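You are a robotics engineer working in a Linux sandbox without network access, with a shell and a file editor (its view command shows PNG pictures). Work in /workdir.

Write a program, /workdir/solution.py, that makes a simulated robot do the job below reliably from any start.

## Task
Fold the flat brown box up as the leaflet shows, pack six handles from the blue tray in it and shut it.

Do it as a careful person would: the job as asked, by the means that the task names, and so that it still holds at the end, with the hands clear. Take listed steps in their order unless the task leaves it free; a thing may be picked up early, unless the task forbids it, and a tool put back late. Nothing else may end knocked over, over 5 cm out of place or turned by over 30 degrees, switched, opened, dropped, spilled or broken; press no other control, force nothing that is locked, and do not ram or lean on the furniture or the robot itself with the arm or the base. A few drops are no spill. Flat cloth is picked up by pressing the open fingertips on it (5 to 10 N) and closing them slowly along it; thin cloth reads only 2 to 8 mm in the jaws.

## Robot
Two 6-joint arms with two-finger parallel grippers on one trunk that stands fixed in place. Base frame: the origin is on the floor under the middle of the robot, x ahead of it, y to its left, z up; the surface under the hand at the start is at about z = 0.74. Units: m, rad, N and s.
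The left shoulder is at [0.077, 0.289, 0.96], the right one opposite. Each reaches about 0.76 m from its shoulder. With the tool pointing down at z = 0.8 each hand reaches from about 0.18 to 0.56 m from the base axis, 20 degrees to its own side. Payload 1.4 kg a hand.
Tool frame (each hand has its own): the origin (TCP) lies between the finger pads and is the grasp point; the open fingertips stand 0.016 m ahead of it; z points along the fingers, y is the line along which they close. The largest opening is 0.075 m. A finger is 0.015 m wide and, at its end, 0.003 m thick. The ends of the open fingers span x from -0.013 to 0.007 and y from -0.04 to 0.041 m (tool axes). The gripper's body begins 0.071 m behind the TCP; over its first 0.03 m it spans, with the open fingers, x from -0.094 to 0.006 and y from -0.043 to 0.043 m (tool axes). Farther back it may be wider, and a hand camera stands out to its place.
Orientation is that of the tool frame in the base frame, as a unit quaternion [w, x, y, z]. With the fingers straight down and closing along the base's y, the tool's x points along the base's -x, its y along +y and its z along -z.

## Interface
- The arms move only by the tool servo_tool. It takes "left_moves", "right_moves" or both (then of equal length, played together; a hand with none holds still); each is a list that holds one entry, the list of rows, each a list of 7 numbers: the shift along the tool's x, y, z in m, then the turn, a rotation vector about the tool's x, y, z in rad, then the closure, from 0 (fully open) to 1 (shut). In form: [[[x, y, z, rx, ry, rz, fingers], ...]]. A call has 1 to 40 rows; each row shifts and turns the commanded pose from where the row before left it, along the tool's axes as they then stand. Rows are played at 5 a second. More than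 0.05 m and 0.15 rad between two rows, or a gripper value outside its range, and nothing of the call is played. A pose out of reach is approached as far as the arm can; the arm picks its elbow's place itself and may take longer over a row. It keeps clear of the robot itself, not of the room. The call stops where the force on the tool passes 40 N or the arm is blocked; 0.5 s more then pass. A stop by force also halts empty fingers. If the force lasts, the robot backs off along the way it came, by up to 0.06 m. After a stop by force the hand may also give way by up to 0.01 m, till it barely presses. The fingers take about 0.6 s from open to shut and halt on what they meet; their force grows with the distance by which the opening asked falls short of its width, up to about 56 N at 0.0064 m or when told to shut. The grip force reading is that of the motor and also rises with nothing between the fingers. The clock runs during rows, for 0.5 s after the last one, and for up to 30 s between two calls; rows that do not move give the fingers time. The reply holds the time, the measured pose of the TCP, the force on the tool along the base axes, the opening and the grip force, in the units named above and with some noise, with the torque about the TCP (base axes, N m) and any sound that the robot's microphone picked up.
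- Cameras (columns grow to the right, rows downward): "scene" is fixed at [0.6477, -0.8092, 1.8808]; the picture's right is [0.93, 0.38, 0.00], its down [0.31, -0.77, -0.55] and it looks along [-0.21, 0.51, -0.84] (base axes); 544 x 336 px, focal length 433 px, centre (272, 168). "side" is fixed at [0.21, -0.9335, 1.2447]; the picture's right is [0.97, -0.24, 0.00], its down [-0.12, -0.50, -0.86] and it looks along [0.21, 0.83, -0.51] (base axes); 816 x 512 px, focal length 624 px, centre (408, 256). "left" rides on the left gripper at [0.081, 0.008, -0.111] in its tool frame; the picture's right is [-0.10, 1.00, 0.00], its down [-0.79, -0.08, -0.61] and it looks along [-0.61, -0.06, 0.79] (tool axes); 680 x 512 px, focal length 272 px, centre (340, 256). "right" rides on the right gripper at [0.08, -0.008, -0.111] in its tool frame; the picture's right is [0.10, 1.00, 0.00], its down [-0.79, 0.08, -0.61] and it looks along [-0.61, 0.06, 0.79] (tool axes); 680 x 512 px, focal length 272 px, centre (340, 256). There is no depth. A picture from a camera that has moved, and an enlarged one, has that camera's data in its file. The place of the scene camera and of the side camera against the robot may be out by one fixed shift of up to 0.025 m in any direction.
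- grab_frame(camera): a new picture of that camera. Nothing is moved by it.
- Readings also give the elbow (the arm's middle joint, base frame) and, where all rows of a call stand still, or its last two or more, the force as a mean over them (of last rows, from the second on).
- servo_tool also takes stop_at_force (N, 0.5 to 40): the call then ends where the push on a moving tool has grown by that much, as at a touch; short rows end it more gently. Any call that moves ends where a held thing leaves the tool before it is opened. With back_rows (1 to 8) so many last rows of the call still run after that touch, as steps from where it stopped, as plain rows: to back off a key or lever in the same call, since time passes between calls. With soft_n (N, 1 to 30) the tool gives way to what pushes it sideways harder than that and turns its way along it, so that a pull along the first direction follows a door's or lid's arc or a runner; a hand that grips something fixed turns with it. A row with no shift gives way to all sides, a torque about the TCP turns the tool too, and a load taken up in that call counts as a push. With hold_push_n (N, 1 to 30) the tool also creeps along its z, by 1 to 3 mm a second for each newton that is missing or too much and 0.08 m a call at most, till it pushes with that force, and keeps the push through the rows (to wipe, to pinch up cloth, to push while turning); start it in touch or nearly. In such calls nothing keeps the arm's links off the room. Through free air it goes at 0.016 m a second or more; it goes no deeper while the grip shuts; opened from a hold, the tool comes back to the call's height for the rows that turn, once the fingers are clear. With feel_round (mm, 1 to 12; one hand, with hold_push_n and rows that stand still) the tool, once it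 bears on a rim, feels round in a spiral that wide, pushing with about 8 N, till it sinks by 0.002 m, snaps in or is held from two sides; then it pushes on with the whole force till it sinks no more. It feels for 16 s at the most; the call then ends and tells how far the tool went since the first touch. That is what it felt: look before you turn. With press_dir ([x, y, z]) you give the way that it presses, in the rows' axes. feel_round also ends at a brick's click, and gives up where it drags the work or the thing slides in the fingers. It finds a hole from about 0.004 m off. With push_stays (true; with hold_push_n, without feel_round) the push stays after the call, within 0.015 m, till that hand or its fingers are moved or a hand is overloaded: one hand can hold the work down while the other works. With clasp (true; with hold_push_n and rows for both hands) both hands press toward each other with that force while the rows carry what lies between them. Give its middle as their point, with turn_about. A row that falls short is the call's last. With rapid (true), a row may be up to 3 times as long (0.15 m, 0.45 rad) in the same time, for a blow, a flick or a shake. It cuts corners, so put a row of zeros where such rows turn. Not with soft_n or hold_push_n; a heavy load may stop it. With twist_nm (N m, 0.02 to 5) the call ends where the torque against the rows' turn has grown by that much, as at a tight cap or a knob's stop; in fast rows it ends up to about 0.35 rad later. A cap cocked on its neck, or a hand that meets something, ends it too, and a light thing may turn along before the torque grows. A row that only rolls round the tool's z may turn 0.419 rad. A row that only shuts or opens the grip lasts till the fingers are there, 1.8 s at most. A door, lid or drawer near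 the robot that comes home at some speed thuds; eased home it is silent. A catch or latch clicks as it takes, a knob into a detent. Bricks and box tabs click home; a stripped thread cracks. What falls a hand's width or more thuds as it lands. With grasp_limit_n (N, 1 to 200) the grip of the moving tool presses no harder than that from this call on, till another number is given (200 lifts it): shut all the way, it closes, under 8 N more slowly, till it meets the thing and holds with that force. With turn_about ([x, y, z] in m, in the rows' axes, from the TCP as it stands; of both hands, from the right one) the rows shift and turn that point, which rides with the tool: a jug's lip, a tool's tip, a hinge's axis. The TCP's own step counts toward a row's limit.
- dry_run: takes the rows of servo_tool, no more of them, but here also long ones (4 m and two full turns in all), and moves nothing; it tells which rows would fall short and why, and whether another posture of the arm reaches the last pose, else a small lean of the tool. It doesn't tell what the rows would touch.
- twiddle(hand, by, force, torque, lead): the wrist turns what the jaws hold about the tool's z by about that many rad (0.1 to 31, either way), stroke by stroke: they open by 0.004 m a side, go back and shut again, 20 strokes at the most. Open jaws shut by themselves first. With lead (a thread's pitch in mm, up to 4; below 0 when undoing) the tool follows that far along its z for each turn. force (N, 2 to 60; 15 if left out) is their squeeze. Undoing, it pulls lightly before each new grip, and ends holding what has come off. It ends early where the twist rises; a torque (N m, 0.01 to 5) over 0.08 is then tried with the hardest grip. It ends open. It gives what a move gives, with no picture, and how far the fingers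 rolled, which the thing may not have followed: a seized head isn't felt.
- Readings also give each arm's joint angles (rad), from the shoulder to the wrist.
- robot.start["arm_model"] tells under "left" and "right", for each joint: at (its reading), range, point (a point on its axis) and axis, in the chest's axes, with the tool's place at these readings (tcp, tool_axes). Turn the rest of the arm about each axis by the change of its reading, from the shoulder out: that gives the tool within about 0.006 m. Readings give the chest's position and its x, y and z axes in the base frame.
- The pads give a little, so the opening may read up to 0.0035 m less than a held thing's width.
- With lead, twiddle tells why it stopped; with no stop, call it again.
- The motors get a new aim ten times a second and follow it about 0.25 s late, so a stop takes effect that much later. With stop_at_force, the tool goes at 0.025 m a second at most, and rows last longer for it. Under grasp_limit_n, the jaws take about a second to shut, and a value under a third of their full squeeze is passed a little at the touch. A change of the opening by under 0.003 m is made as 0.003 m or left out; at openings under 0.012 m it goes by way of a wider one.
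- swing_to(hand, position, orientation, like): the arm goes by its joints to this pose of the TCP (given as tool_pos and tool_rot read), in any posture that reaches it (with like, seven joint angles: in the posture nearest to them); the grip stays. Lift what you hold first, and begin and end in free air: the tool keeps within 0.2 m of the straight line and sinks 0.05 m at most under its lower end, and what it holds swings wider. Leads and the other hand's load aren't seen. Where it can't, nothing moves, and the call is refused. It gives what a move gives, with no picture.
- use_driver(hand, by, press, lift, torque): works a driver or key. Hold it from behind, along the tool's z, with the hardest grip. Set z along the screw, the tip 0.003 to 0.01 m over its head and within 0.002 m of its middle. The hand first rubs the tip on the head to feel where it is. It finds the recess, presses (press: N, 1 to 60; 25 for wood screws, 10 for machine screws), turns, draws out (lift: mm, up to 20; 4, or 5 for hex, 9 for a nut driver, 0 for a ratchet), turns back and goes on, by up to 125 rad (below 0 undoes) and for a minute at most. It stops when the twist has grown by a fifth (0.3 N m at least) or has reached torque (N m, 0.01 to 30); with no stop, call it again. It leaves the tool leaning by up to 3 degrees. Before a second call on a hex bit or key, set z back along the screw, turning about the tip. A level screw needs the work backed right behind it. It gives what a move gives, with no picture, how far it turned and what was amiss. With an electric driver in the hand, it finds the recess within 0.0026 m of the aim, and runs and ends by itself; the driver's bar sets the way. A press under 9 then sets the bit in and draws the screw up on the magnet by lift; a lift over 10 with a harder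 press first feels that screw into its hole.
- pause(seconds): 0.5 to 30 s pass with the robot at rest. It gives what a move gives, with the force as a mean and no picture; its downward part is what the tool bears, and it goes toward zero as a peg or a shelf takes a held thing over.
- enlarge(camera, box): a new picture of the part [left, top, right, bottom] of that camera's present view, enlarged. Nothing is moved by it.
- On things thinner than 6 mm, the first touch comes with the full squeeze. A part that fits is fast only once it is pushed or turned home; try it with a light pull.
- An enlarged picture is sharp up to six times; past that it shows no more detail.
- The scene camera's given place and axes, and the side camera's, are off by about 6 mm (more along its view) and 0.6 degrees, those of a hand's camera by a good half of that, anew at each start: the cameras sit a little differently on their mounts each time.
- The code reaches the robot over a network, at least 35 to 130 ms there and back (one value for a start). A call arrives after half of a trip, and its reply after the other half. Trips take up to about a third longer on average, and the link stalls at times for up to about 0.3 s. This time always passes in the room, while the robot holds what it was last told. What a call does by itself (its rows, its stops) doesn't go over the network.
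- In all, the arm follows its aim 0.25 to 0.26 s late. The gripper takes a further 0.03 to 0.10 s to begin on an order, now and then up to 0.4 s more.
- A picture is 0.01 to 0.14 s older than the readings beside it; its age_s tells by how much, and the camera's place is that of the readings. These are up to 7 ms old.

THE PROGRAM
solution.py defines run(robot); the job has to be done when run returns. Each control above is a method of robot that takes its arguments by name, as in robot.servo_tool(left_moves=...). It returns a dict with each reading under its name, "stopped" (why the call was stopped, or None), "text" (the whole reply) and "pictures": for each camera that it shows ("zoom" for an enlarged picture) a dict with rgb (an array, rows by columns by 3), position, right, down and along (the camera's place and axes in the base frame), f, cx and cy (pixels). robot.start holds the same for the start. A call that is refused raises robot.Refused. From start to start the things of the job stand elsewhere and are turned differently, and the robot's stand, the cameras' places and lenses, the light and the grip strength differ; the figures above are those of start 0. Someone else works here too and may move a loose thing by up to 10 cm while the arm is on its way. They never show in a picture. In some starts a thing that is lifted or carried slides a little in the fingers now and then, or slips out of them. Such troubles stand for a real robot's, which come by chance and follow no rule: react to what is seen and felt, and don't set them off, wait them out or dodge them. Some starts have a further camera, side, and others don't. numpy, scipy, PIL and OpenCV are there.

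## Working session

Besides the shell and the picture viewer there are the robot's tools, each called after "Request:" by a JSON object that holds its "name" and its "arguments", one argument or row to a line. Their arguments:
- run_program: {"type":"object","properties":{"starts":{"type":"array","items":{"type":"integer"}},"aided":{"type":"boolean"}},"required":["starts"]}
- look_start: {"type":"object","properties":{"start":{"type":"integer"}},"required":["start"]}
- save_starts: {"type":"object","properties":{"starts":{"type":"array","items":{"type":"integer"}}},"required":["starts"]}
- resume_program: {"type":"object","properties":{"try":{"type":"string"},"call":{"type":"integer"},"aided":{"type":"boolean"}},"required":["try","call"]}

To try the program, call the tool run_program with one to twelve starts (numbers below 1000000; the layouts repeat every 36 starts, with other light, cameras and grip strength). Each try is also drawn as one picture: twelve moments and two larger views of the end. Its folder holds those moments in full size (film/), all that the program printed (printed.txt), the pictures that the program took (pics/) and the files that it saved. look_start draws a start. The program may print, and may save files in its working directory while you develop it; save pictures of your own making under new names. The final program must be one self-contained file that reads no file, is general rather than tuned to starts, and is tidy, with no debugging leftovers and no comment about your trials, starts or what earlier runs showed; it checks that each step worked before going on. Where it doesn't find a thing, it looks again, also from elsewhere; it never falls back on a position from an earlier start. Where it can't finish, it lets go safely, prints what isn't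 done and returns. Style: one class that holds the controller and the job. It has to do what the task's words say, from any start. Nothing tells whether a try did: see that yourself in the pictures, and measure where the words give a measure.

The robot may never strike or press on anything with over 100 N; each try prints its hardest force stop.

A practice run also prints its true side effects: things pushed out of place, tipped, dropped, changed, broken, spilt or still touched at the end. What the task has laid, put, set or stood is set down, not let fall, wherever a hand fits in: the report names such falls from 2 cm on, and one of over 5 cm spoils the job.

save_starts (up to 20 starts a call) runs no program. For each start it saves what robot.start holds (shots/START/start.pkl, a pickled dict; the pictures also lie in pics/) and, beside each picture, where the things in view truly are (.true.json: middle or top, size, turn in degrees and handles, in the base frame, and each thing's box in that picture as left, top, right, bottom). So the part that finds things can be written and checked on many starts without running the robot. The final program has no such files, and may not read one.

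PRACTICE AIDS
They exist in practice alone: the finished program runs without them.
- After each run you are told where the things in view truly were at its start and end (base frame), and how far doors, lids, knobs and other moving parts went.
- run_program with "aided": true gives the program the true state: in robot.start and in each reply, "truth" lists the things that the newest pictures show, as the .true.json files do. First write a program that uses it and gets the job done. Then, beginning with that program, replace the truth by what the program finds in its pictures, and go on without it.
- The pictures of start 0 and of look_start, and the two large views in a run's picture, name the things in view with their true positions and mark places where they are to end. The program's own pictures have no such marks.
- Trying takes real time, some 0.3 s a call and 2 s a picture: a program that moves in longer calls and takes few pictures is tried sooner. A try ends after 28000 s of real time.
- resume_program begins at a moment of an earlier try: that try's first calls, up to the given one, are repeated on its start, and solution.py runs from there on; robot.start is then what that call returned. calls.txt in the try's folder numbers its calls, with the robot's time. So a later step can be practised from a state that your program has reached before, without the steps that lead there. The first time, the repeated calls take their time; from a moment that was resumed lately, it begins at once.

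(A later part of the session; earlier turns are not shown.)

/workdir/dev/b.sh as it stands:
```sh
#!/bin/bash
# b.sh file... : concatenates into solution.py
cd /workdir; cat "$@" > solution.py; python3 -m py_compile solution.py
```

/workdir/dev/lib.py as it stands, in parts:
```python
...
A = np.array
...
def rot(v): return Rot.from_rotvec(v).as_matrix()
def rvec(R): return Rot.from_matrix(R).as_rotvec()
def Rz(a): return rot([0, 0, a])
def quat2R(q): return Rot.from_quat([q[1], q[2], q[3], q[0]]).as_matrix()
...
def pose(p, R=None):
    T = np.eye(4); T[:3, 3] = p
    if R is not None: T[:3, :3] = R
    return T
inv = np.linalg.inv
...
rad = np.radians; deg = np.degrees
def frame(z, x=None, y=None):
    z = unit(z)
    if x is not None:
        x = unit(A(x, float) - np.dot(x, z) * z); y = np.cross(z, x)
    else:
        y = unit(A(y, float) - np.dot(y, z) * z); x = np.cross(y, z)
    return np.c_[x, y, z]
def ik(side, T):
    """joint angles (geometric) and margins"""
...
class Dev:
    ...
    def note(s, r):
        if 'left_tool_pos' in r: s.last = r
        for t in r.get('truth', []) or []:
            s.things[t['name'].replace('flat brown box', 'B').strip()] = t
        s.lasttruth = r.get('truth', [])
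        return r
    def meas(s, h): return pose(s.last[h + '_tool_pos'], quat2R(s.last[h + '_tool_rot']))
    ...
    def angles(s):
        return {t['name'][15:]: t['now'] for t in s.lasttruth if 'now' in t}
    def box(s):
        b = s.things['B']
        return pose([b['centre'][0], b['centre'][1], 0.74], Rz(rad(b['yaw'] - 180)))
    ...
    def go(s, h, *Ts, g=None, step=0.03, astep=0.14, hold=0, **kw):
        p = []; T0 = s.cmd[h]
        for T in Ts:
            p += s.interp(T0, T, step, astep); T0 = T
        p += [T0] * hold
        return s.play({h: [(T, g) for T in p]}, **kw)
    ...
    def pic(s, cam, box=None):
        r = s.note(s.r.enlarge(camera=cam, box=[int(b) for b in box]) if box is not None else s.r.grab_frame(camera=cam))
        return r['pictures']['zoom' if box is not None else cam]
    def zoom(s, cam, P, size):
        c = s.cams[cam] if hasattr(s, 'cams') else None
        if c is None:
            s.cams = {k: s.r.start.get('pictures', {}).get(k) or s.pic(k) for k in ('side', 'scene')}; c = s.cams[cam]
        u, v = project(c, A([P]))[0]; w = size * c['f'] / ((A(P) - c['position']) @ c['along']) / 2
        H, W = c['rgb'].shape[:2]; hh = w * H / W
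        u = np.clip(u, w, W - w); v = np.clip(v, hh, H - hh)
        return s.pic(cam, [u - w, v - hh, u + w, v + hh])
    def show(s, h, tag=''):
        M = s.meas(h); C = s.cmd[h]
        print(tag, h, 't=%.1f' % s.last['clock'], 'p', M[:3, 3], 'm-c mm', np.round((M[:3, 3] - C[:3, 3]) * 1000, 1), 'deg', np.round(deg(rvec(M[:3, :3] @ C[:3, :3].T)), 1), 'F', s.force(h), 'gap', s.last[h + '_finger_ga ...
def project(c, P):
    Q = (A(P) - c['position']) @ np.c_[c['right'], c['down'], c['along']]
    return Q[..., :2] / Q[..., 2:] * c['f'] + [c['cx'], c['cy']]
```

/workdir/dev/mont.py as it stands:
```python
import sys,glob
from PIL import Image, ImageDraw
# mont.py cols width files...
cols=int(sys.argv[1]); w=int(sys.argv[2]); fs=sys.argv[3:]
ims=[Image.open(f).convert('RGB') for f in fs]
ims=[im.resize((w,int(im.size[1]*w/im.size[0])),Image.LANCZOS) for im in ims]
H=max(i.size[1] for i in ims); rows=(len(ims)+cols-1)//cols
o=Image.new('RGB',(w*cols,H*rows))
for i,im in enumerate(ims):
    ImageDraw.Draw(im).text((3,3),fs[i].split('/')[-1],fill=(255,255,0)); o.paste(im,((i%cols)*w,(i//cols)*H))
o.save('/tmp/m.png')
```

View /tmp/m.png

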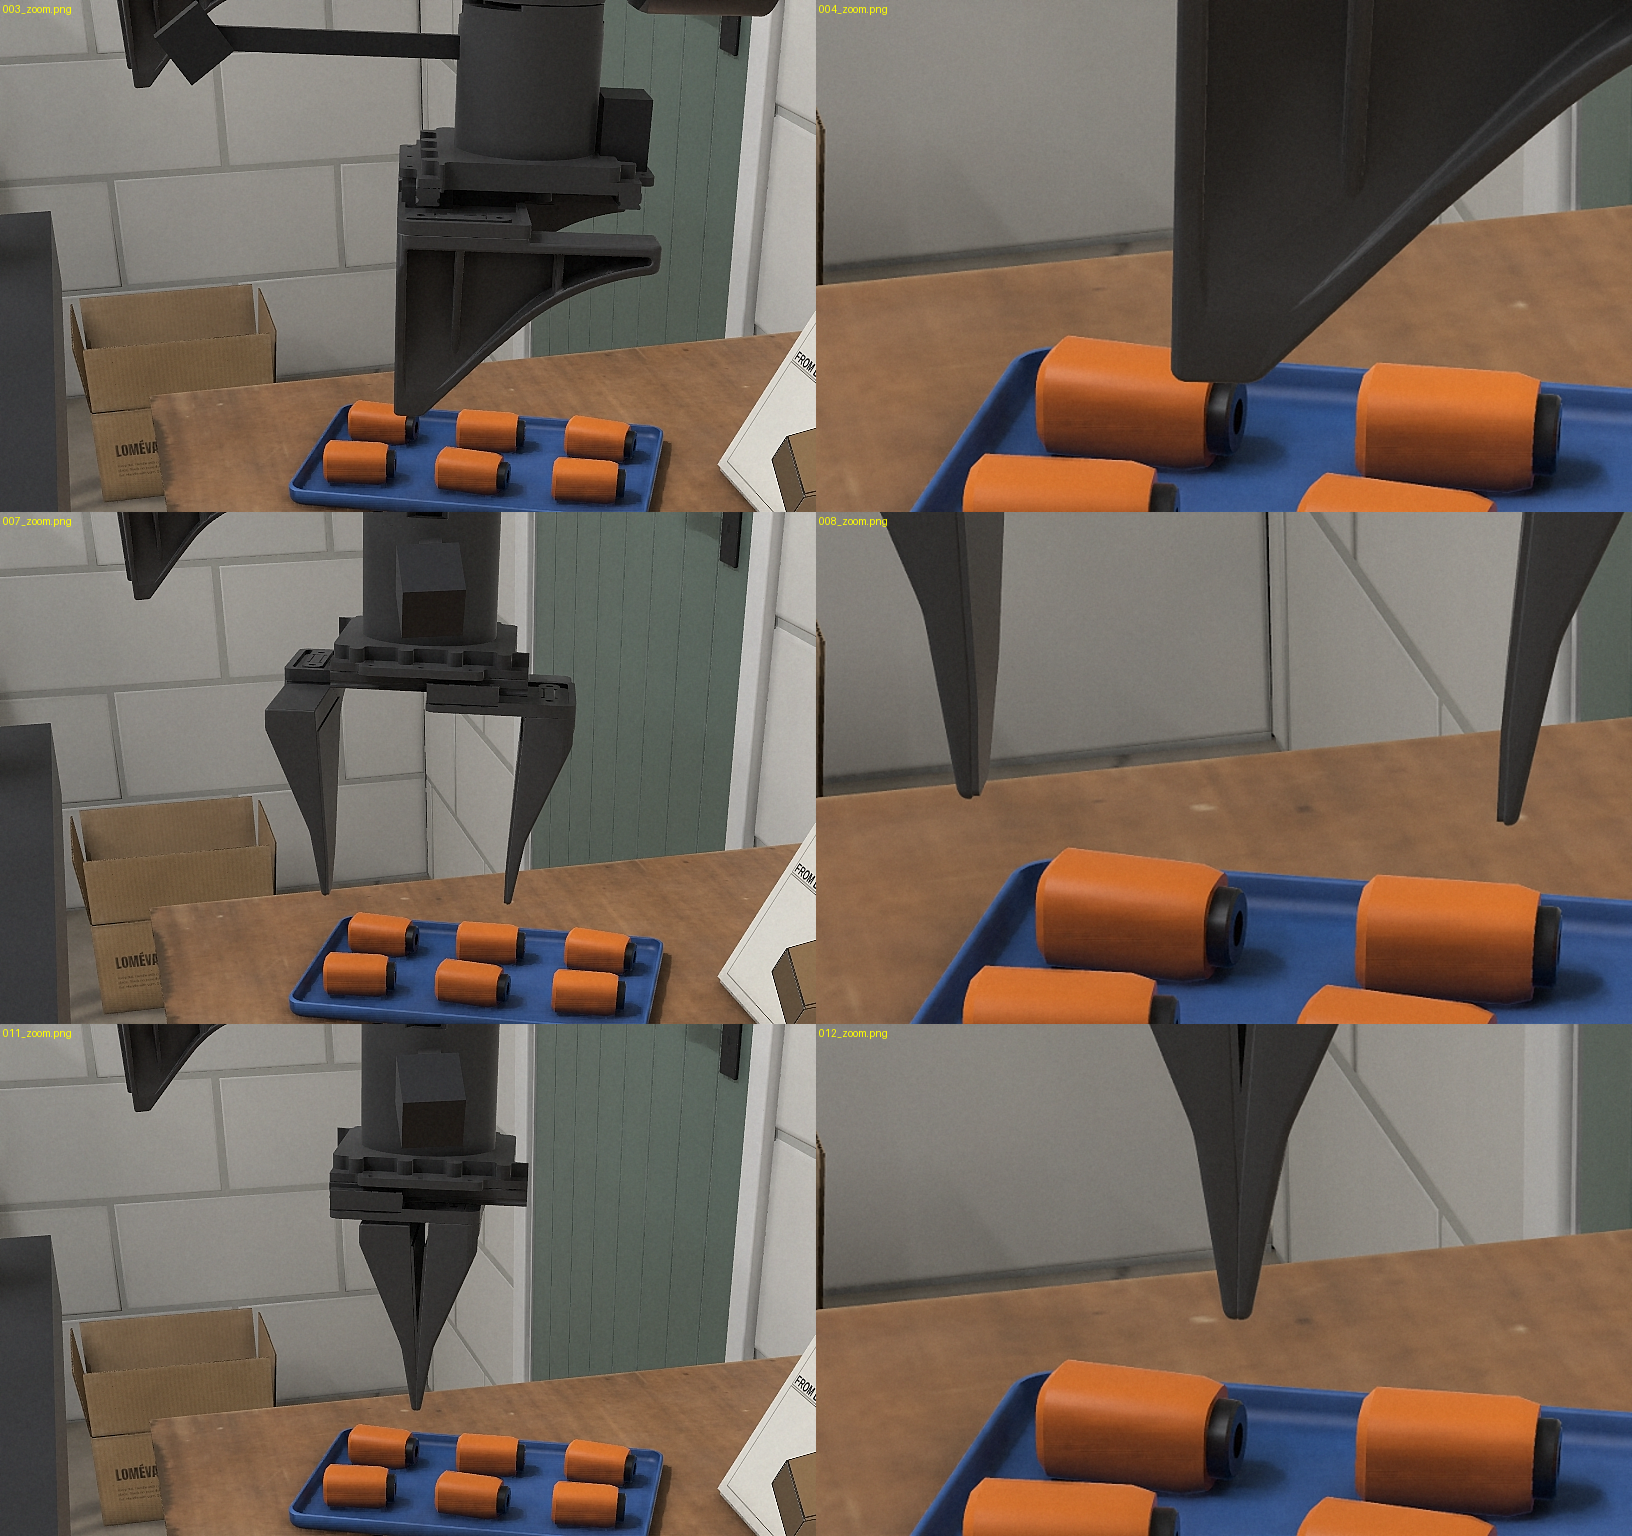

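```bash
cd /workdir && d=runs/004_start0; python3 dev/mont.py 3 680 $d/pics/0[12]*right.png
```

```text
(no output)
```

View /tmp/m.png

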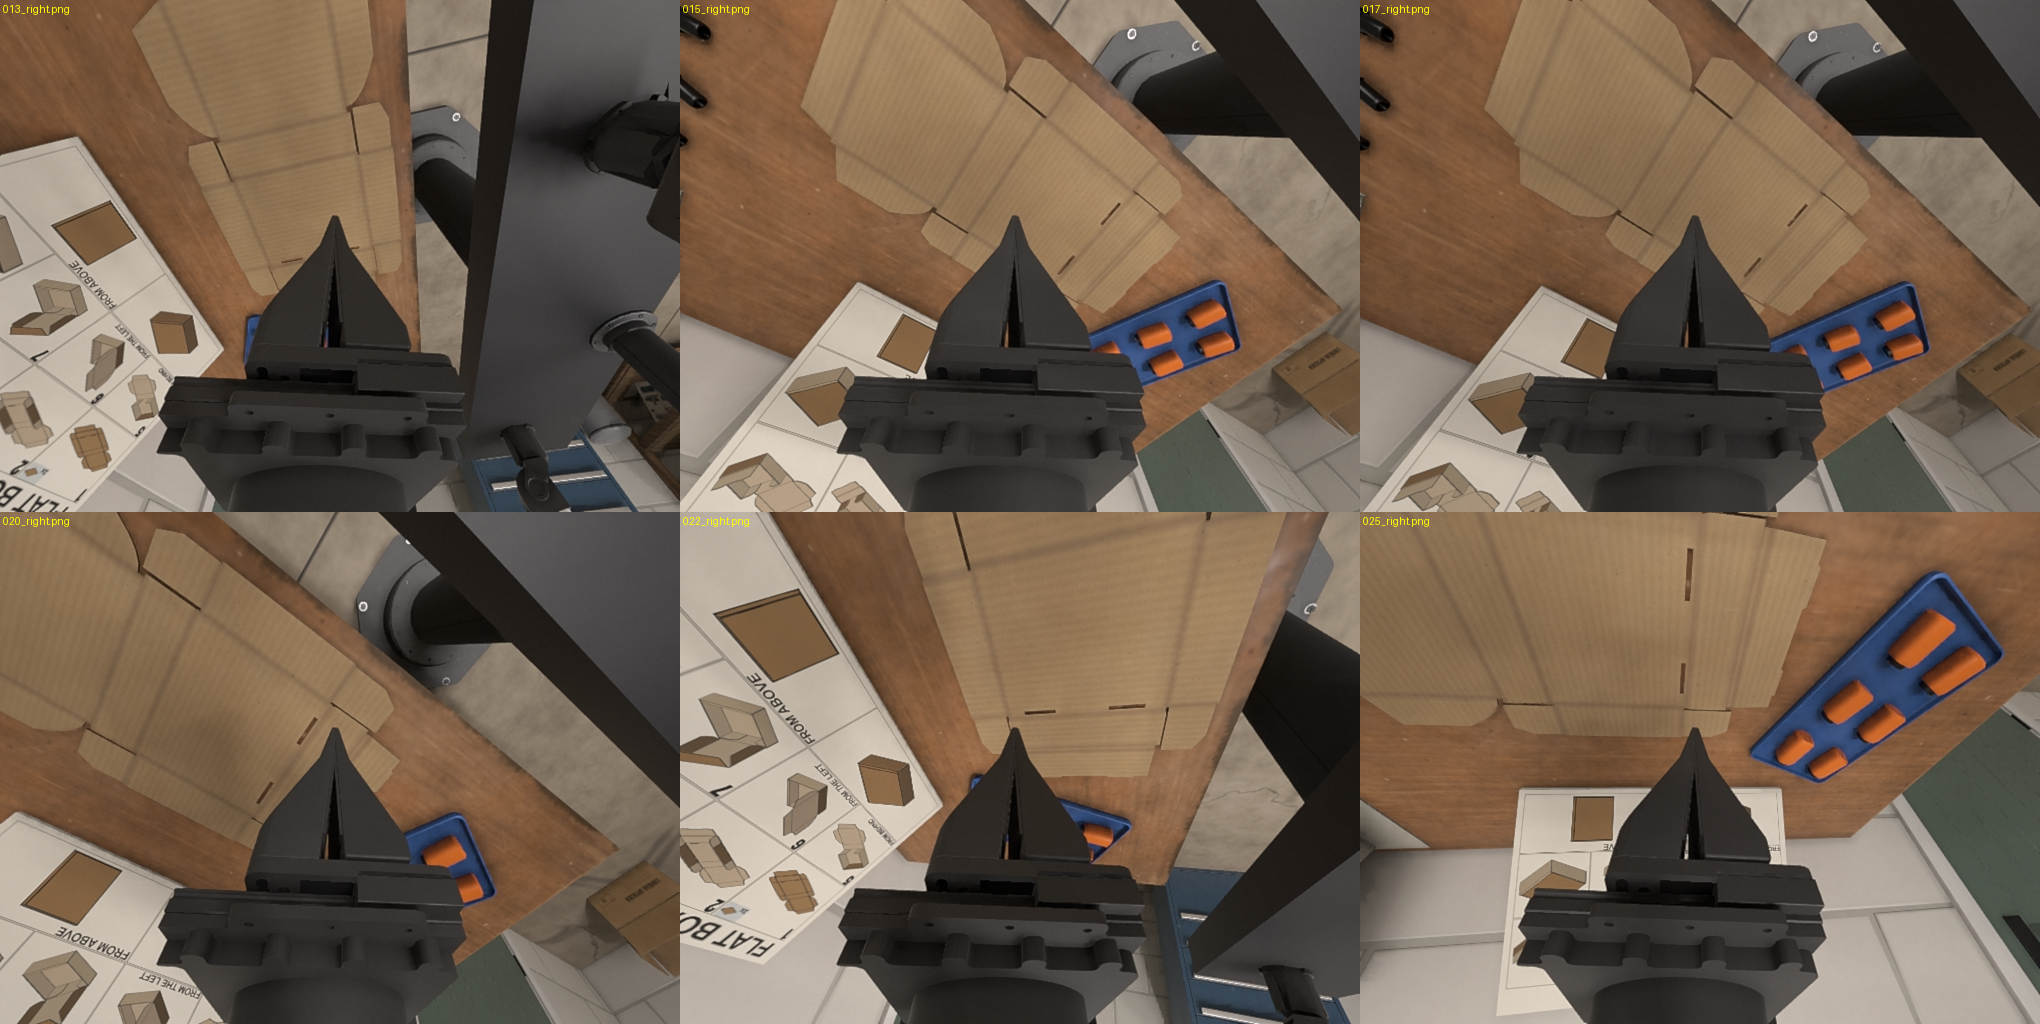

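```bash
cd /workdir && cat > dev/util.py <<'E'
import sys, json, glob, numpy as np, cv2
sys.path.insert(0,'/workdir/dev')
from lib import *
from PIL import Image
def load(png):
    c = {k:(np.array(v) if isinstance(v,list) else v) for k,v in json.load(open(png[:-4]+'.json')).items()}
    c['rgb'] = np.array(Image.open(png).convert('RGB')); return c
def rect(c, B, u0,u1,v0,v1, ppm, z=0.0027):
    us = np.arange(u0,u1,1/ppm); vs=np.arange(v1,v0,-1/ppm)
    U,V = np.meshgrid(us,vs)
    P = np.stack([U,V,np.full_like(U,z)],-1) @ B[:3,:3].T + B[:3,3]
    uv = project(c,P).astype(np.float32)-0.5
    return cv2.remap(c['rgb'],uv[...,0],uv[...,1],cv2.INTER_CUBIC)
def grid(im,u0,u1,v0,v1,ppm,step=0.01):
    im=im.copy(); o=im.copy()
    for u in np.arange(np.ceil(u0/step)*step,u1,step):
        x=int(round((u-u0)*ppm)); cv2.line(o,(x,0),(x,im.shape[0]),(0,255,255),1)
        if round(u*1000)%20==0: cv2.putText(im,'%d'%round(u*1000),(x-10,12),0,0.4,(255,255,255),1)
    for v in np.arange(np.ceil(v0/step)*step,v1,step):
        y=int(round((v1-v)*ppm)); cv2.line(o,(0,y),(im.shape[1],y),(0,255,255),1)
        if round(v*1000)%20==0: cv2.putText(im,'%d'%round(v*1000),(0,y),0,0.4,(255,255,255),1)
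    return cv2.addWeighted(im,0.8,o,0.2,0)
E
python3 - <<'E'
import sys; sys.path.insert(0,'/workdir/dev')
from util import *
B=pose([0.385,-0.231,0.74],Rz(0.006))
a=load('runs/002_start0/pics/005_zoom.png'); b=load('runs/002_start0/pics/006_zoom.png')
r1=(-0.16,0.16,-0.10,0.2,3400); r2=(-0.16,0.16,-0.35,-0.05,3400)
Image.fromarray(np.hstack([grid(rect(a,B,*r1),*r1)[:1020],grid(rect(b,B,*r2),*r2)[:1020]])).save('/tmp/m.png')
E
```

```text
(no output)
```

View /tmp/m.png

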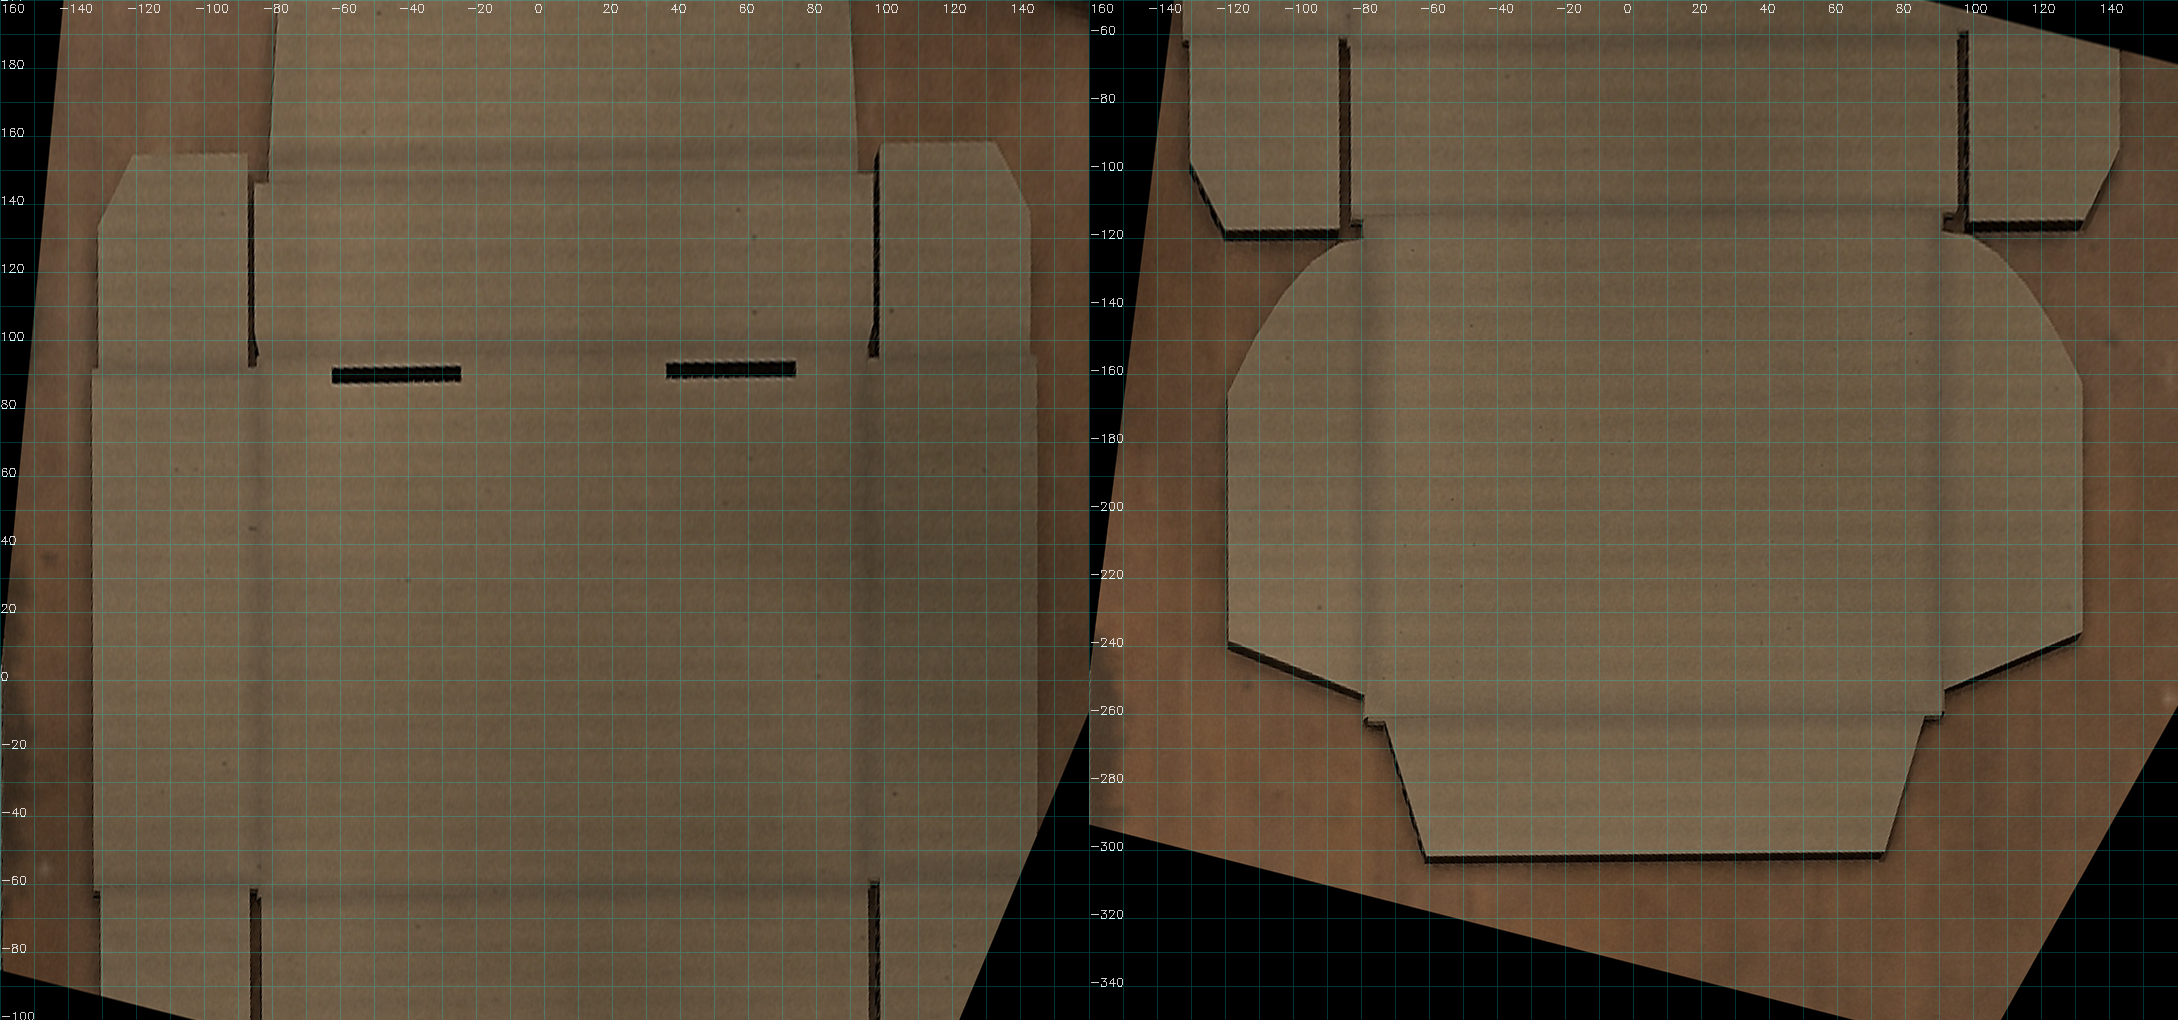

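```bash
cd /workdir && python3 - <<'E'
import sys; sys.path.insert(0,'/workdir/dev')
from util import *
import collections
acc=collections.defaultdict(list)
for s in range(20):
    th={}
    for f in glob.glob(f'shots/{s}/pics/*.true.json'):
        for t in json.load(open(f))['things']: th.setdefault(t['name'],t)
    b=th['flat brown box']; ya=rad(b['yaw']-180)
    Bi=inv(pose([b['centre'][0],b['centre'][1],0.74],Rz(ya)))
    for n,t in th.items():
        for k in ('pivot','centre','top'):
            if k in t and 'box' in n: acc[n[15:],k].append((Bi@np.r_[t[k],1])[:3]*1000)
        if 'handles' in t: acc[n[15:],'h'].append((Bi@np.r_[t['handles'][0],1])[:3]*1000)
for k,v in sorted(acc.items()): print(k,len(v),np.round(np.mean(v,0),1),np.round(np.std(v,0),1))
from scipy.optimize import least_squares
# points picked in the two sharp side pictures: name -> (pic, minus-side px, plus-side px)
a=load('runs/002_start0/pics/005_zoom.png'); b=load('runs/002_start0/pics/006_zoom.png')
pts={'slot_out_back':(a,(219.5,210),(535.5,164.5)),'slot_in_back':(a,(309,197.5),(450,177)),'slot_out_front':(a,(218,205),(532,160)),'slot_in_front':(a,(307,192),(447,172)),
'fear_tip_in':(a,(135.5,137),(547.5,83)),'fear_tip_out':(a,(58,147),(616,73)),'fear_chamf':(a,(40,175),(652,91)),'side_front':(a,(47,231),(692,139)),
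'inner_tip':(a,(141.5,84),(497,38.5)),'inner_root':(a,(152,144.5),(536,93)),'slit_front':(a,(159,211),(585,151)),'slit_back':(a,(230,436),(712,356)),
'flap_tip':(b,(306,475),(660,397.5)),'flap_root':(b,(243,396),(646,313)),'lid_corner':(b,(226,396.5),(657,308)),'wing_root':(b,(223,381.5),(650,293)),
'wing_front':(b,(107,371),(724,247)),'wing_mid':(b,(75,237),(648,132)),'bear_tip_in':(b,(132,148),(533,78)),'bear_tip_out':(b,(56,160),(603,66)),'bear_chamf':(b,(24,133),(605,35))}
names=list(pts)
def res(p):
    T=pose(A([0.385,-0.231,0.74])+p[:3],rot(p[3:6])); r=[]
    for i,n in enumerate(names):
        c,m,q=pts[n]; u,v=p[6+2*i:8+2*i]
        for s,px in ((-1,m),(1,q)):
            r+=list(project(c,(T@[s*u,v,0.0027,1])[:3])-px)
    g=lambda n:p[6+2*names.index(n):8+2*names.index(n)]
    r+=[1e5*(g('slit_front')[1]+g('slit_back')[1]),1e5*(g('inner_root')[1]-g('slit_back')[1]-0.1240-0.0738), 20*p[3],20*p[4]]
    return r
p=least_squares(res,np.r_[np.zeros(6),np.tile([0.1,0],len(names))]); print(p.x[:6],np.std(p.fun))
for i,n in enumerate(names): print(n,np.round(p.x[6+2*i:8+2*i]*1000,1))
E
```

```text
('', 'centre') 20 [ 0. -0.  1.] [0. 0. 0.]
('back wall', 'centre') 15 [   0.3 -100.9    1. ] [0.6 0.4 0. ]
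('back wall', 'pivot') 15 [  0.3 -76.6   1. ] [0.6 0.4 0. ]
('front wall', 'centre') 20 [ -0.4 100.8   1. ] [0.5 0.5 0. ]
('front wall', 'pivot') 20 [-0.2 76.5  1. ] [0.5 0.5 0. ]
('inner wall', 'centre') 19 [ -0.4 155.1   1.1] [0.7 0.4 0.2]
('inner wall', 'h') 19 [ -0.4 170.7   1.1] [0.7 0.5 0.2]
('inner wall', 'pivot') 19 [ -0.4 131.5   1.1] [0.5 0.4 0.2]
('inside', 'top') 20 [ 0.  -1.7  3. ] [0.3 0.5 0. ]
('left front ear', 'centre') 8 [110.5 102.9   1. ] [0.5 0.8 0. ]
('left front ear', 'h') 8 [100.5 125.6   1. ] [0.6 0.8 0. ]
('left front ear', 'pivot') 8 [110.9  73.7   1. ] [0.6 0.7 0. ]
('left side', 'centre') 3 [111.2   0.2   1. ] [0.1 0.8 0. ]
('left side', 'pivot') 3 [86.6  0.2  1. ] [0.4 0.5 0. ]
('lid', 'centre') 1 [   1.3 -196.8    1. ] [0. 0. 0.]
('lid', 'pivot') 1 [   1.1 -124.9    1. ] [0. 0. 0.]
('right back ear', 'centre') 18 [-110.1 -100.6    1. ] [0.7 0.6 0. ]
('right back ear', 'h') 18 [-105.7 -121.1    1. ] [0.7 0.7 0. ]
('right back ear', 'pivot') 18 [-111.1  -73.6    1. ] [0.6 0.7 0. ]
('right front ear', 'centre') 20 [-110.7  102.1    1. ] [0.4 0.8 0. ]
('right front ear', 'h') 20 [-106.6  124.9    1.1] [0.5 0.8 0.2]
('right front ear', 'pivot') 20 [-111.5   72.8    1. ] [0.4 0.7 0. ]
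('right lid wing', 'centre') 6 [ -99.3 -200.     1. ] [0.8 0.3 0. ]
('right lid wing', 'h') 6 [-113.1 -211.     1. ] [0.8 0.6 0. ]
('right lid wing', 'pivot') 6 [ -81.2 -196.8    1. ] [0.9 0.3 0. ]
('right side', 'centre') 20 [-110.5   -0.4    1. ] [0.5 0.6 0. ]
('right side', 'pivot') 20 [-86.5  -0.3   1. ] [0.4 0.7 0. ]
('wall top', 'centre') 20 [ -0.5 128.1   1.1] [0.6 0.3 0.2]
('wall top', 'pivot') 20 [ -0.3 124.7   1.1] [0.5 0.5 0.2]
[-0.0016 -0.0119  0.0202  0.0074 -0.0072  0.0096] 0.4666445032839158
slot_out_back [65.2 68.1]
slot_in_back [29.1 67.9]
slot_out_front [65.  71.9]
slot_in_front [29. 72.]
fear_tip_in [ 89.5 131.4]
fear_tip_out [121.3 132.1]
fear_chamf [130.9 112.6]
side_front [133.2  70.4]
inner_tip [ 80.  175.6]
inner_root [ 83.  124.4]
slit_front [88.2 73.4]
slit_back [ 87.5 -73.4]
flap_tip [  64.3 -303.6]
flap_root [  76.6 -265.7]
lid_corner [  82.1 -264.3]
wing_root [  82.  -257.3]
wing_front [ 120.5 -242.1]
wing_mid [ 120.8 -172.6]
bear_tip_in [  88.8 -126.7]
bear_tip_out [ 121.  -126.6]
bear_chamf [ 131.1 -106.3]
```

```bash
cd /workdir && cat > dev/vis0.py <<'E'
import cv2
from scipy.ndimage import map_coordinates
HALF = A([(0,176.5),(29,176.5),(31,179),(63,179),(65,176.5),(80.3,176.5),(83.3,124.7),(89.5,124.7),(89.5,132),(122,132),(132,113),(132,73.5),(134.4,73.5),(134.4,-73.5),(132,-73.5),(132,-107),(122,-127),(89.5,-127),(82,-127.5),(95,-133),(105,-143),(113,-156),(121.3,-173),(121.3,-243),(82.3,-258),(82.3,-266),(77,-266),(64.7,-305),(0,-305)])/1000
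OUT = np.vstack([HALF, HALF[::-1]*[-1,1]])
def chroma(rgb):
    f = np.log(cv2.GaussianBlur(rgb.astype(np.float32),(0,0),0.7)+4)
    return f[...,1]-f[...,0]
def campose(c): return pose(c['position'], np.c_[c['right'],c['down'],c['along']])
def outline(step=0.004):
    P=[];N=[]
    for a,b in zip(OUT,np.roll(OUT,-1,0)):
        L=np.linalg.norm(b-a)
        if L<0.008: continue
        t=(b-a)/L
        for s in np.arange(0.003,L-0.002,step): P.append(a+t*s); N.append([-t[1],t[0]])
    return np.c_[A(P),np.full(len(P),0.0027)], np.c_[A(N),np.zeros(len(N))]
def fit_flat(c, B, ranges=(30,20,12,8,5,3,3)):
    """box pose as seen by this camera (in its given frame)"""
    P,N=outline(); ch=chroma(c['rgb']); dark=cv2.dilate((cv2.GaussianBlur(c['rgb'],(0,0),1.5).astype(float) @ [1,0,-1.]<0.18*cv2.GaussianBlur(c['rgb'],(0,0),1.5)[...,0]+4).astype(np.uint8),np.ones((7,7)))
    H,W=ch.shape; B=B.copy(); C=campose(c)
    for rg in ranges:
        Pw=P@B[:3,:3].T+B[:3,3]; uv=project(c,Pw); T=np.cross(N,[0,0,1])@B[:3,:3].T
        t=project(c,Pw+T*1e-3)-uv; t/=np.linalg.norm(t,axis=1,keepdims=True); n=np.c_[-t[:,1],t[:,0]]
        n*=np.sign(np.sum(n*(project(c,Pw+N@B[:3,:3].T*1e-3)-uv),1))[:,None]
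        s=np.arange(-rg-3,rg+3.01,0.5); q=uv[:,None]+s[None,:,None]*n[:,None]-0.5
        pr=np.mean([map_coordinates(ch,[q[...,1]+k*t[:,None,1],q[...,0]+k*t[:,None,0]],order=1,mode='nearest') for k in(-1.5,0,1.5)],0)
        bad=map_coordinates(dark,[q[...,1],q[...,0]],order=0,mode='constant',cval=1)>0
        k=np.r_[np.ones(4),0,-np.ones(4)]/4
        g=cv2.filter2D(pr,-1,k[None]); g[bad]=0; g[:,:5]=0; g[:,-5:]=0
        j=np.argmax(g,1); i=np.arange(len(j)); ok=(g[i,j]>0.04)&((Pw-c['position'])@c['along']>0.03)
        j=np.clip(j,1,len(s)-2); a,b,d=g[i,j-1],g[i,j],g[i,j+1]; off=s[j]+0.25*(a-d)/np.minimum(a-2*b+d,-1e-6)
        tgt=uv+n*off[:,None]
        for it in range(4):
            Pw=P@B[:3,:3].T+B[:3,3]; r=np.sum((project(c,Pw)-tgt)*n,1); J=[]
            for e in np.eye(6)*1e-5:
                D=C@pose(e[:3],rot(e[3:]))@inv(C); J.append((np.sum((project(c,Pw@D[:3,:3].T+D[:3,3])-tgt)*n,1)-r)/1e-5)
            J=A(J).T; w=ok/(1+(r/max(0.5,rg/5))**2); pri=np.r_[[1/0.01]*3,[1/0.2]*3]*rg/10
            x=-np.linalg.solve(J.T@(J*w[:,None])+np.diag(pri**2),J.T@(w*r)); B=C@pose(x[:3],rot(x[3:]))@inv(C)@B
    return B, int((ok&(abs(r)<1.5)).sum()), float(np.median(abs(r[ok]))) if ok.any() else 9
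E
python3 - <<'E'
import sys; sys.path.insert(0,'/workdir/dev')
from util import *
exec(open('dev/vis0.py').read())
ims=[]
for s in range(20):
    d=pickle.load(open(f'shots/{s}/start.pkl','rb'))
    b=[t for f in glob.glob(f'shots/{s}/pics/*.true.json') for t in json.load(open(f))['things'] if t['name']=='flat brown box'][0]
    B=pose([b['centre'][0],b['centre'][1],0.74],Rz(rad(b['yaw']-180)))
    for cam in ('right',):
        c=d['pictures'][cam]; B2,n,m=fit_flat(c,B)
        M=pose(d[cam+'_tool_pos'],quat2R(d[cam+'_tool_rot'])); Tt=B@inv(B2)@M
        print(s,cam,n,round(m,2),'tcp err mm',np.round((Tt-M)[:3,3]*1000,1),'deg',np.round(deg(rvec(Tt[:3,:3]@M[:3,:3].T)),1),c['f'],c['rgb'].shape, (inv(M)@campose(c))[:3,3])
        im=c['rgb'].copy()
        for BB,col in((B,(255,0,0)),(B2,(0,255,0))):
            uv=project(c,np.c_[OUT,np.full(len(OUT),.0027)]@BB[:3,:3].T+BB[:3,3]); cv2.polylines(im,[((uv-0.5)*16).astype(np.int32)],True,col,1,cv2.LINE_AA,4)
        ims.append(cv2.resize(im,(680,512))[:340])
Image.fromarray(np.vstack([np.hstack(ims[i:i+3]) for i in (0,3,6)])).save('/tmp/m.png')
E
```

```text
0 right 306 0.22 tcp err mm [ 8.3 -6.7 -4.2] deg [-4.4  1.   1. ] 272.2 (512, 680, 3) [ 0.0801 -0.0071 -0.1106]
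1 right 264 0.16 tcp err mm [ 10.4   0.9 -11.7] deg [-2.4 -1.2  1.8] 272.2 (512, 680, 3) [ 0.0808 -0.0076 -0.1103]
2 right 274 0.22 tcp err mm [ 0.6 -5.8  2.7] deg [ 0.2  2.4 -1.3] 272.2 (512, 680, 3) [ 0.0797 -0.0076 -0.1103]
3 right 285 0.24 tcp err mm [-3.4  0.2 -0.9] deg [ 0.3 -4.5  0.8] 272.2 (512, 680, 3) [ 0.0802 -0.0074 -0.1103]
4 right 238 0.21 tcp err mm [-2.1  2.3 -7.9] deg [ 0.9 -0.4 -0.4] 272.2 (512, 680, 3) [ 0.0806 -0.0077 -0.1106]
5 right 298 0.21 tcp err mm [-0.2  0.7 -6.9] deg [ 0.9 -0.7  0.2] 272.2 (512, 680, 3) [ 0.0807 -0.0074 -0.1103]
6 right 246 0.16 tcp err mm [ 2.8 -3.8 -5.4] deg [-1.7  1.2  0.4] 272.2 (512, 680, 3) [ 0.0809 -0.0087 -0.1102]
7 right 273 0.19 tcp err mm [-2.3  2.6  1.7] deg [ 0.6 -1.   1.7] 272.2 (512, 680, 3) [ 0.0806 -0.0082 -0.1101]
8 right 300 0.24 tcp err mm [ 0.4 -0.  -3.3] deg [0.8 2.2 0.1] 272.2 (512, 680, 3) [ 0.0801 -0.0074 -0.1105]
9 right 248 0.2 tcp err mm [ 0.2 10.2 -1.2] deg [ 0.7 -3.3  1.7] 272.2 (512, 680, 3) [ 0.081  -0.0083 -0.1103]
10 right 256 0.22 tcp err mm [ 1.8  7.  -4. ] deg [ 0.3 -3.3  0.5] 272.2 (512, 680, 3) [ 0.0812 -0.0083 -0.1101]
11 right 226 0.19 tcp err mm [-2.1  3.3 -6.3] deg [ 0.4 -1.3 -0.3] 272.2 (512, 680, 3) [ 0.08   -0.0074 -0.1101]
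12 right 284 0.2 tcp err mm [ 0.5  1.  -3.6] deg [ 0.4 -0.3  1.8] 272.2 (512, 680, 3) [ 0.0802 -0.0081 -0.1103]
13 right 284 0.18 tcp err mm [  4.8   5.6 -10.5] deg [ 1.3 -0.8 -1.2] 272.2 (512, 680, 3) [ 0.0808 -0.008  -0.1107]
14 right 232 0.19 tcp err mm [ 4.1  9.  -4.9] deg [-1.2 -1.9  1.7] 272.2 (512, 680, 3) [ 0.0805 -0.0074 -0.1104]
15 right 271 0.18 tcp err mm [ 0.2 -0.7  5.2] deg [-1.  -0.1  1.2] 272.2 (512, 680, 3) [ 0.0801 -0.0083 -0.1091]
16 right 299 0.27 tcp err mm [ 0.2 -0.8 -1.8] deg [-0.1  1.1 -3.1] 272.2 (512, 680, 3) [ 0.0802 -0.0083 -0.1104]
17 right 302 0.17 tcp err mm [ 2.   3.9 -6.7] deg [-1.3 -3.   1.7] 272.2 (512, 680, 3) [ 0.0813 -0.0073 -0.1104]
18 right 311 0.21 tcp err mm [-2.7 -9.1 -3.3] deg [-2.4  1.9 -2.9] 272.2 (512, 680, 3) [ 0.0799 -0.008  -0.1104]
19 right 236 0.18 tcp err mm [-1.8 -1.4 -5.5] deg [ 1.6  0.  -0.7] 272.2 (512, 680, 3) [ 0.081  -0.0072 -0.1105]
```

View /tmp/m.png

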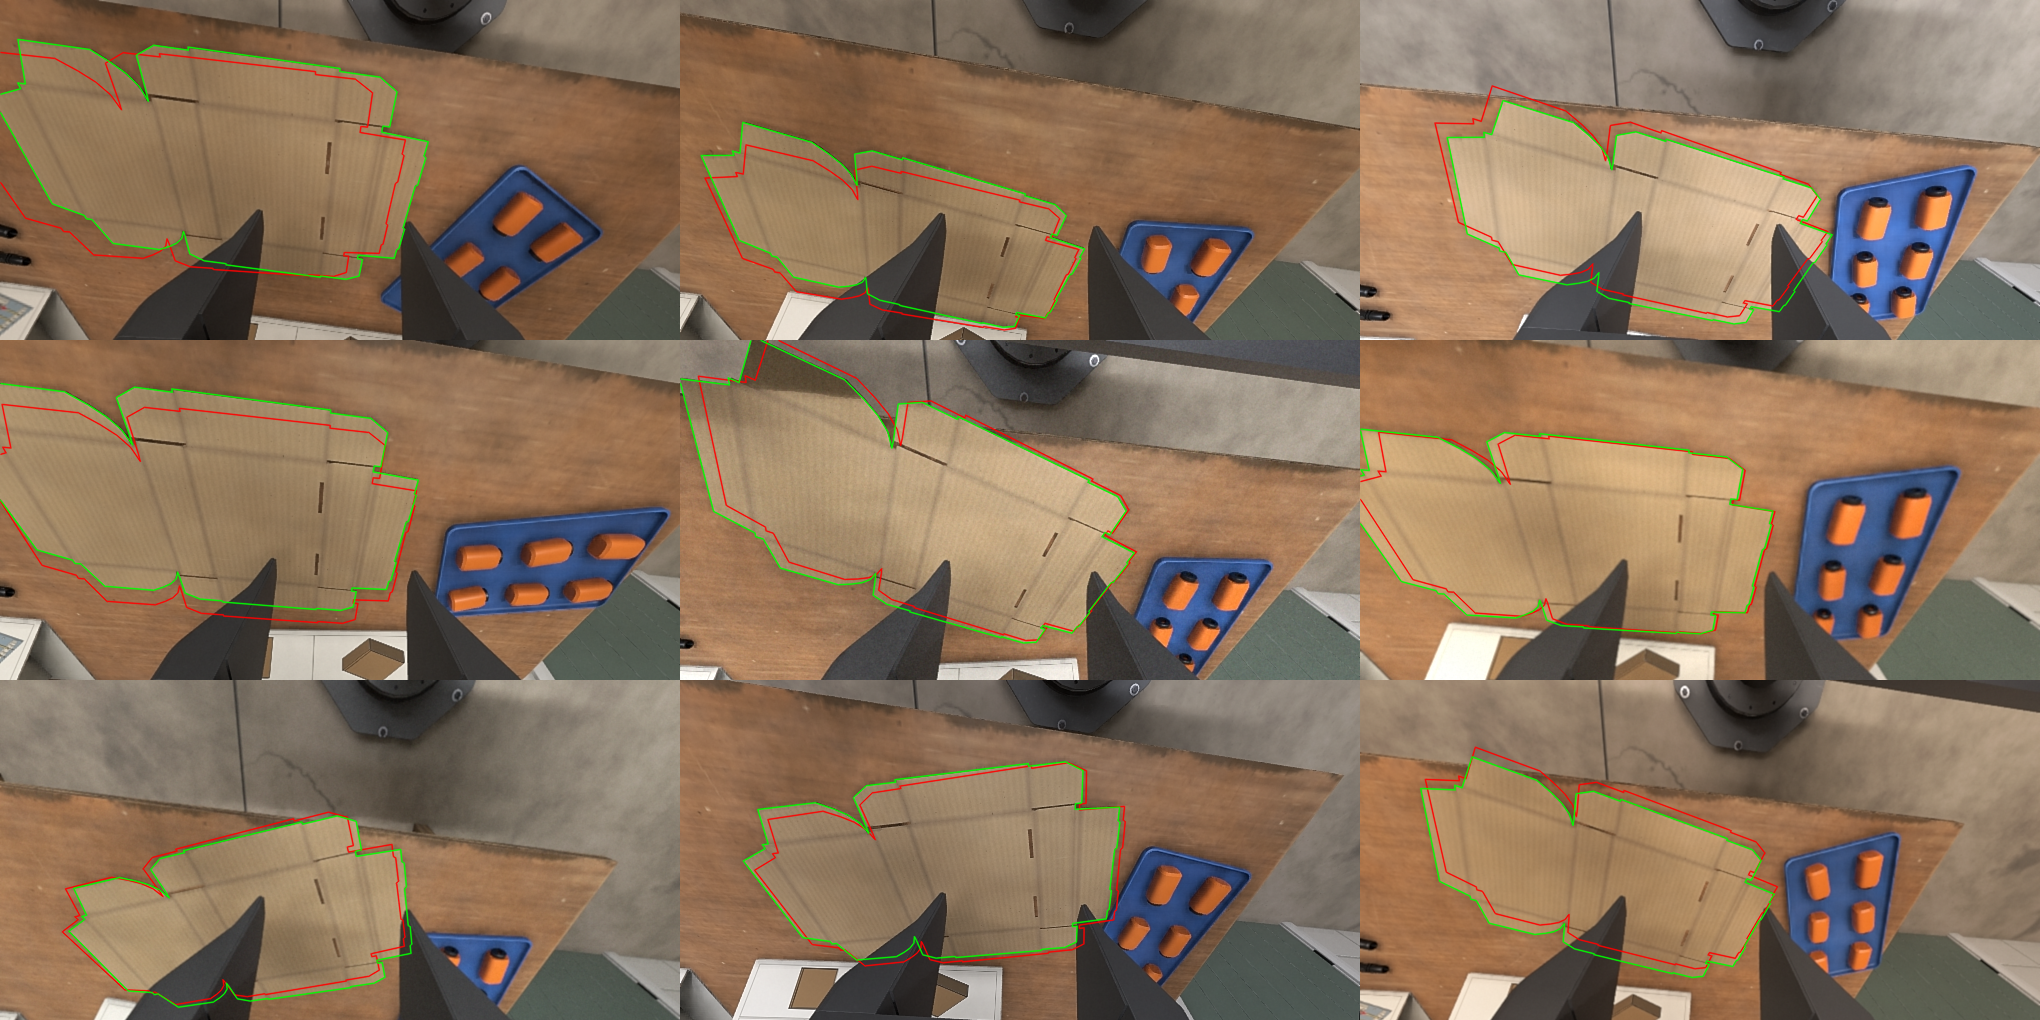

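```bash
cd /workdir && cat > dev/e2.py <<'E'
TIP = pose([0,0,-0.016])
def correct(d, h, B):
    c = d.pic(h); B2, n, m = fit_flat(c, B); E = B @ inv(B2); M = d.meas(h); Tt = E @ M
    print('fit', h, n, round(m,2), 'err mm', np.round((Tt-M)[:3,3]*1000,1), 'deg', np.round(deg(rvec(E[:3,:3])),1))
    dp, dR = (Tt-M)[:3,3], E[:3,:3]
    def cmd(T):
        T = B @ T @ TIP
        return pose(T[:3,3]-dp, dR.T @ T[:3,:3])
    return cmd
def run(robot):
    d = Dev(robot); B = d.box()
    RL = frame([0.35,-0.45,-0.82], x=[-0.3,1,0])
    th = rad(15); RR = frame([np.sin(th),0,-np.cos(th)], x=[0,-1,0])
    L = lambda z: pose([0.04,0.04,z], RL)
    Rr = lambda u,z: pose([u,-0.04,z], RR)
    print(ik('left', B@L(0)@TIP), ik('right', B@Rr(-0.14,0)@TIP))
    d.go('left', B@L(0.05)@TIP, g=1, hold=2); cl = correct(d,'left',B)
    d.go('left', cl(L(0.012)), hold=2); d.show('left')
    for z in (0.006,0.002,-0.002,-0.006,-0.010,-0.015):
        d.go('left', cl(L(z)), hold=2); d.show('left', z)
    d.go('right', B@Rr(-0.145,0.15)@TIP, B@Rr(-0.145,0.04)@TIP, g=1, hold=2); cr = correct(d,'right',B)
    for z in (0.012,0.006,0.002,-0.002,-0.006):
        d.go('right', cr(Rr(-0.145,z)), hold=2); d.show('right', z)
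    Z = (B@[-0.11,-0.04,0.02,1])[:3]
    d.zoom('side', Z, 0.16)
    for u in (-0.139,-0.135,-0.131,-0.127):
        d.go('right', cr(Rr(u,-0.004)), hold=2); d.show('right', u)
    d.zoom('side', Z, 0.16)
    for a in (10,20,35,50,70,90,110,130):
        r = 0.040 if a<50 else 0.036
        d.go('right', cr(Rr(-0.0865-r*np.cos(rad(a)), r*np.sin(rad(a)))), hold=1, step=0.004); d.show('right', a)
        if a in (20,50,90,130): d.zoom('side', Z, 0.16)
        print(d.angles())
    d.go('right', cr(Rr(-0.1,0.08)), hold=1); d.zoom('side', Z, 0.16); print(d.angles())
    d.note(robot.pause(seconds=5)); print(d.angles())
    d.zoom('side', Z, 0.3); print(d.angles(), d.things['B'])
E
dev/b.sh dev/lib.py dev/vis0.py dev/e2.py
```

```text
(no output)
```

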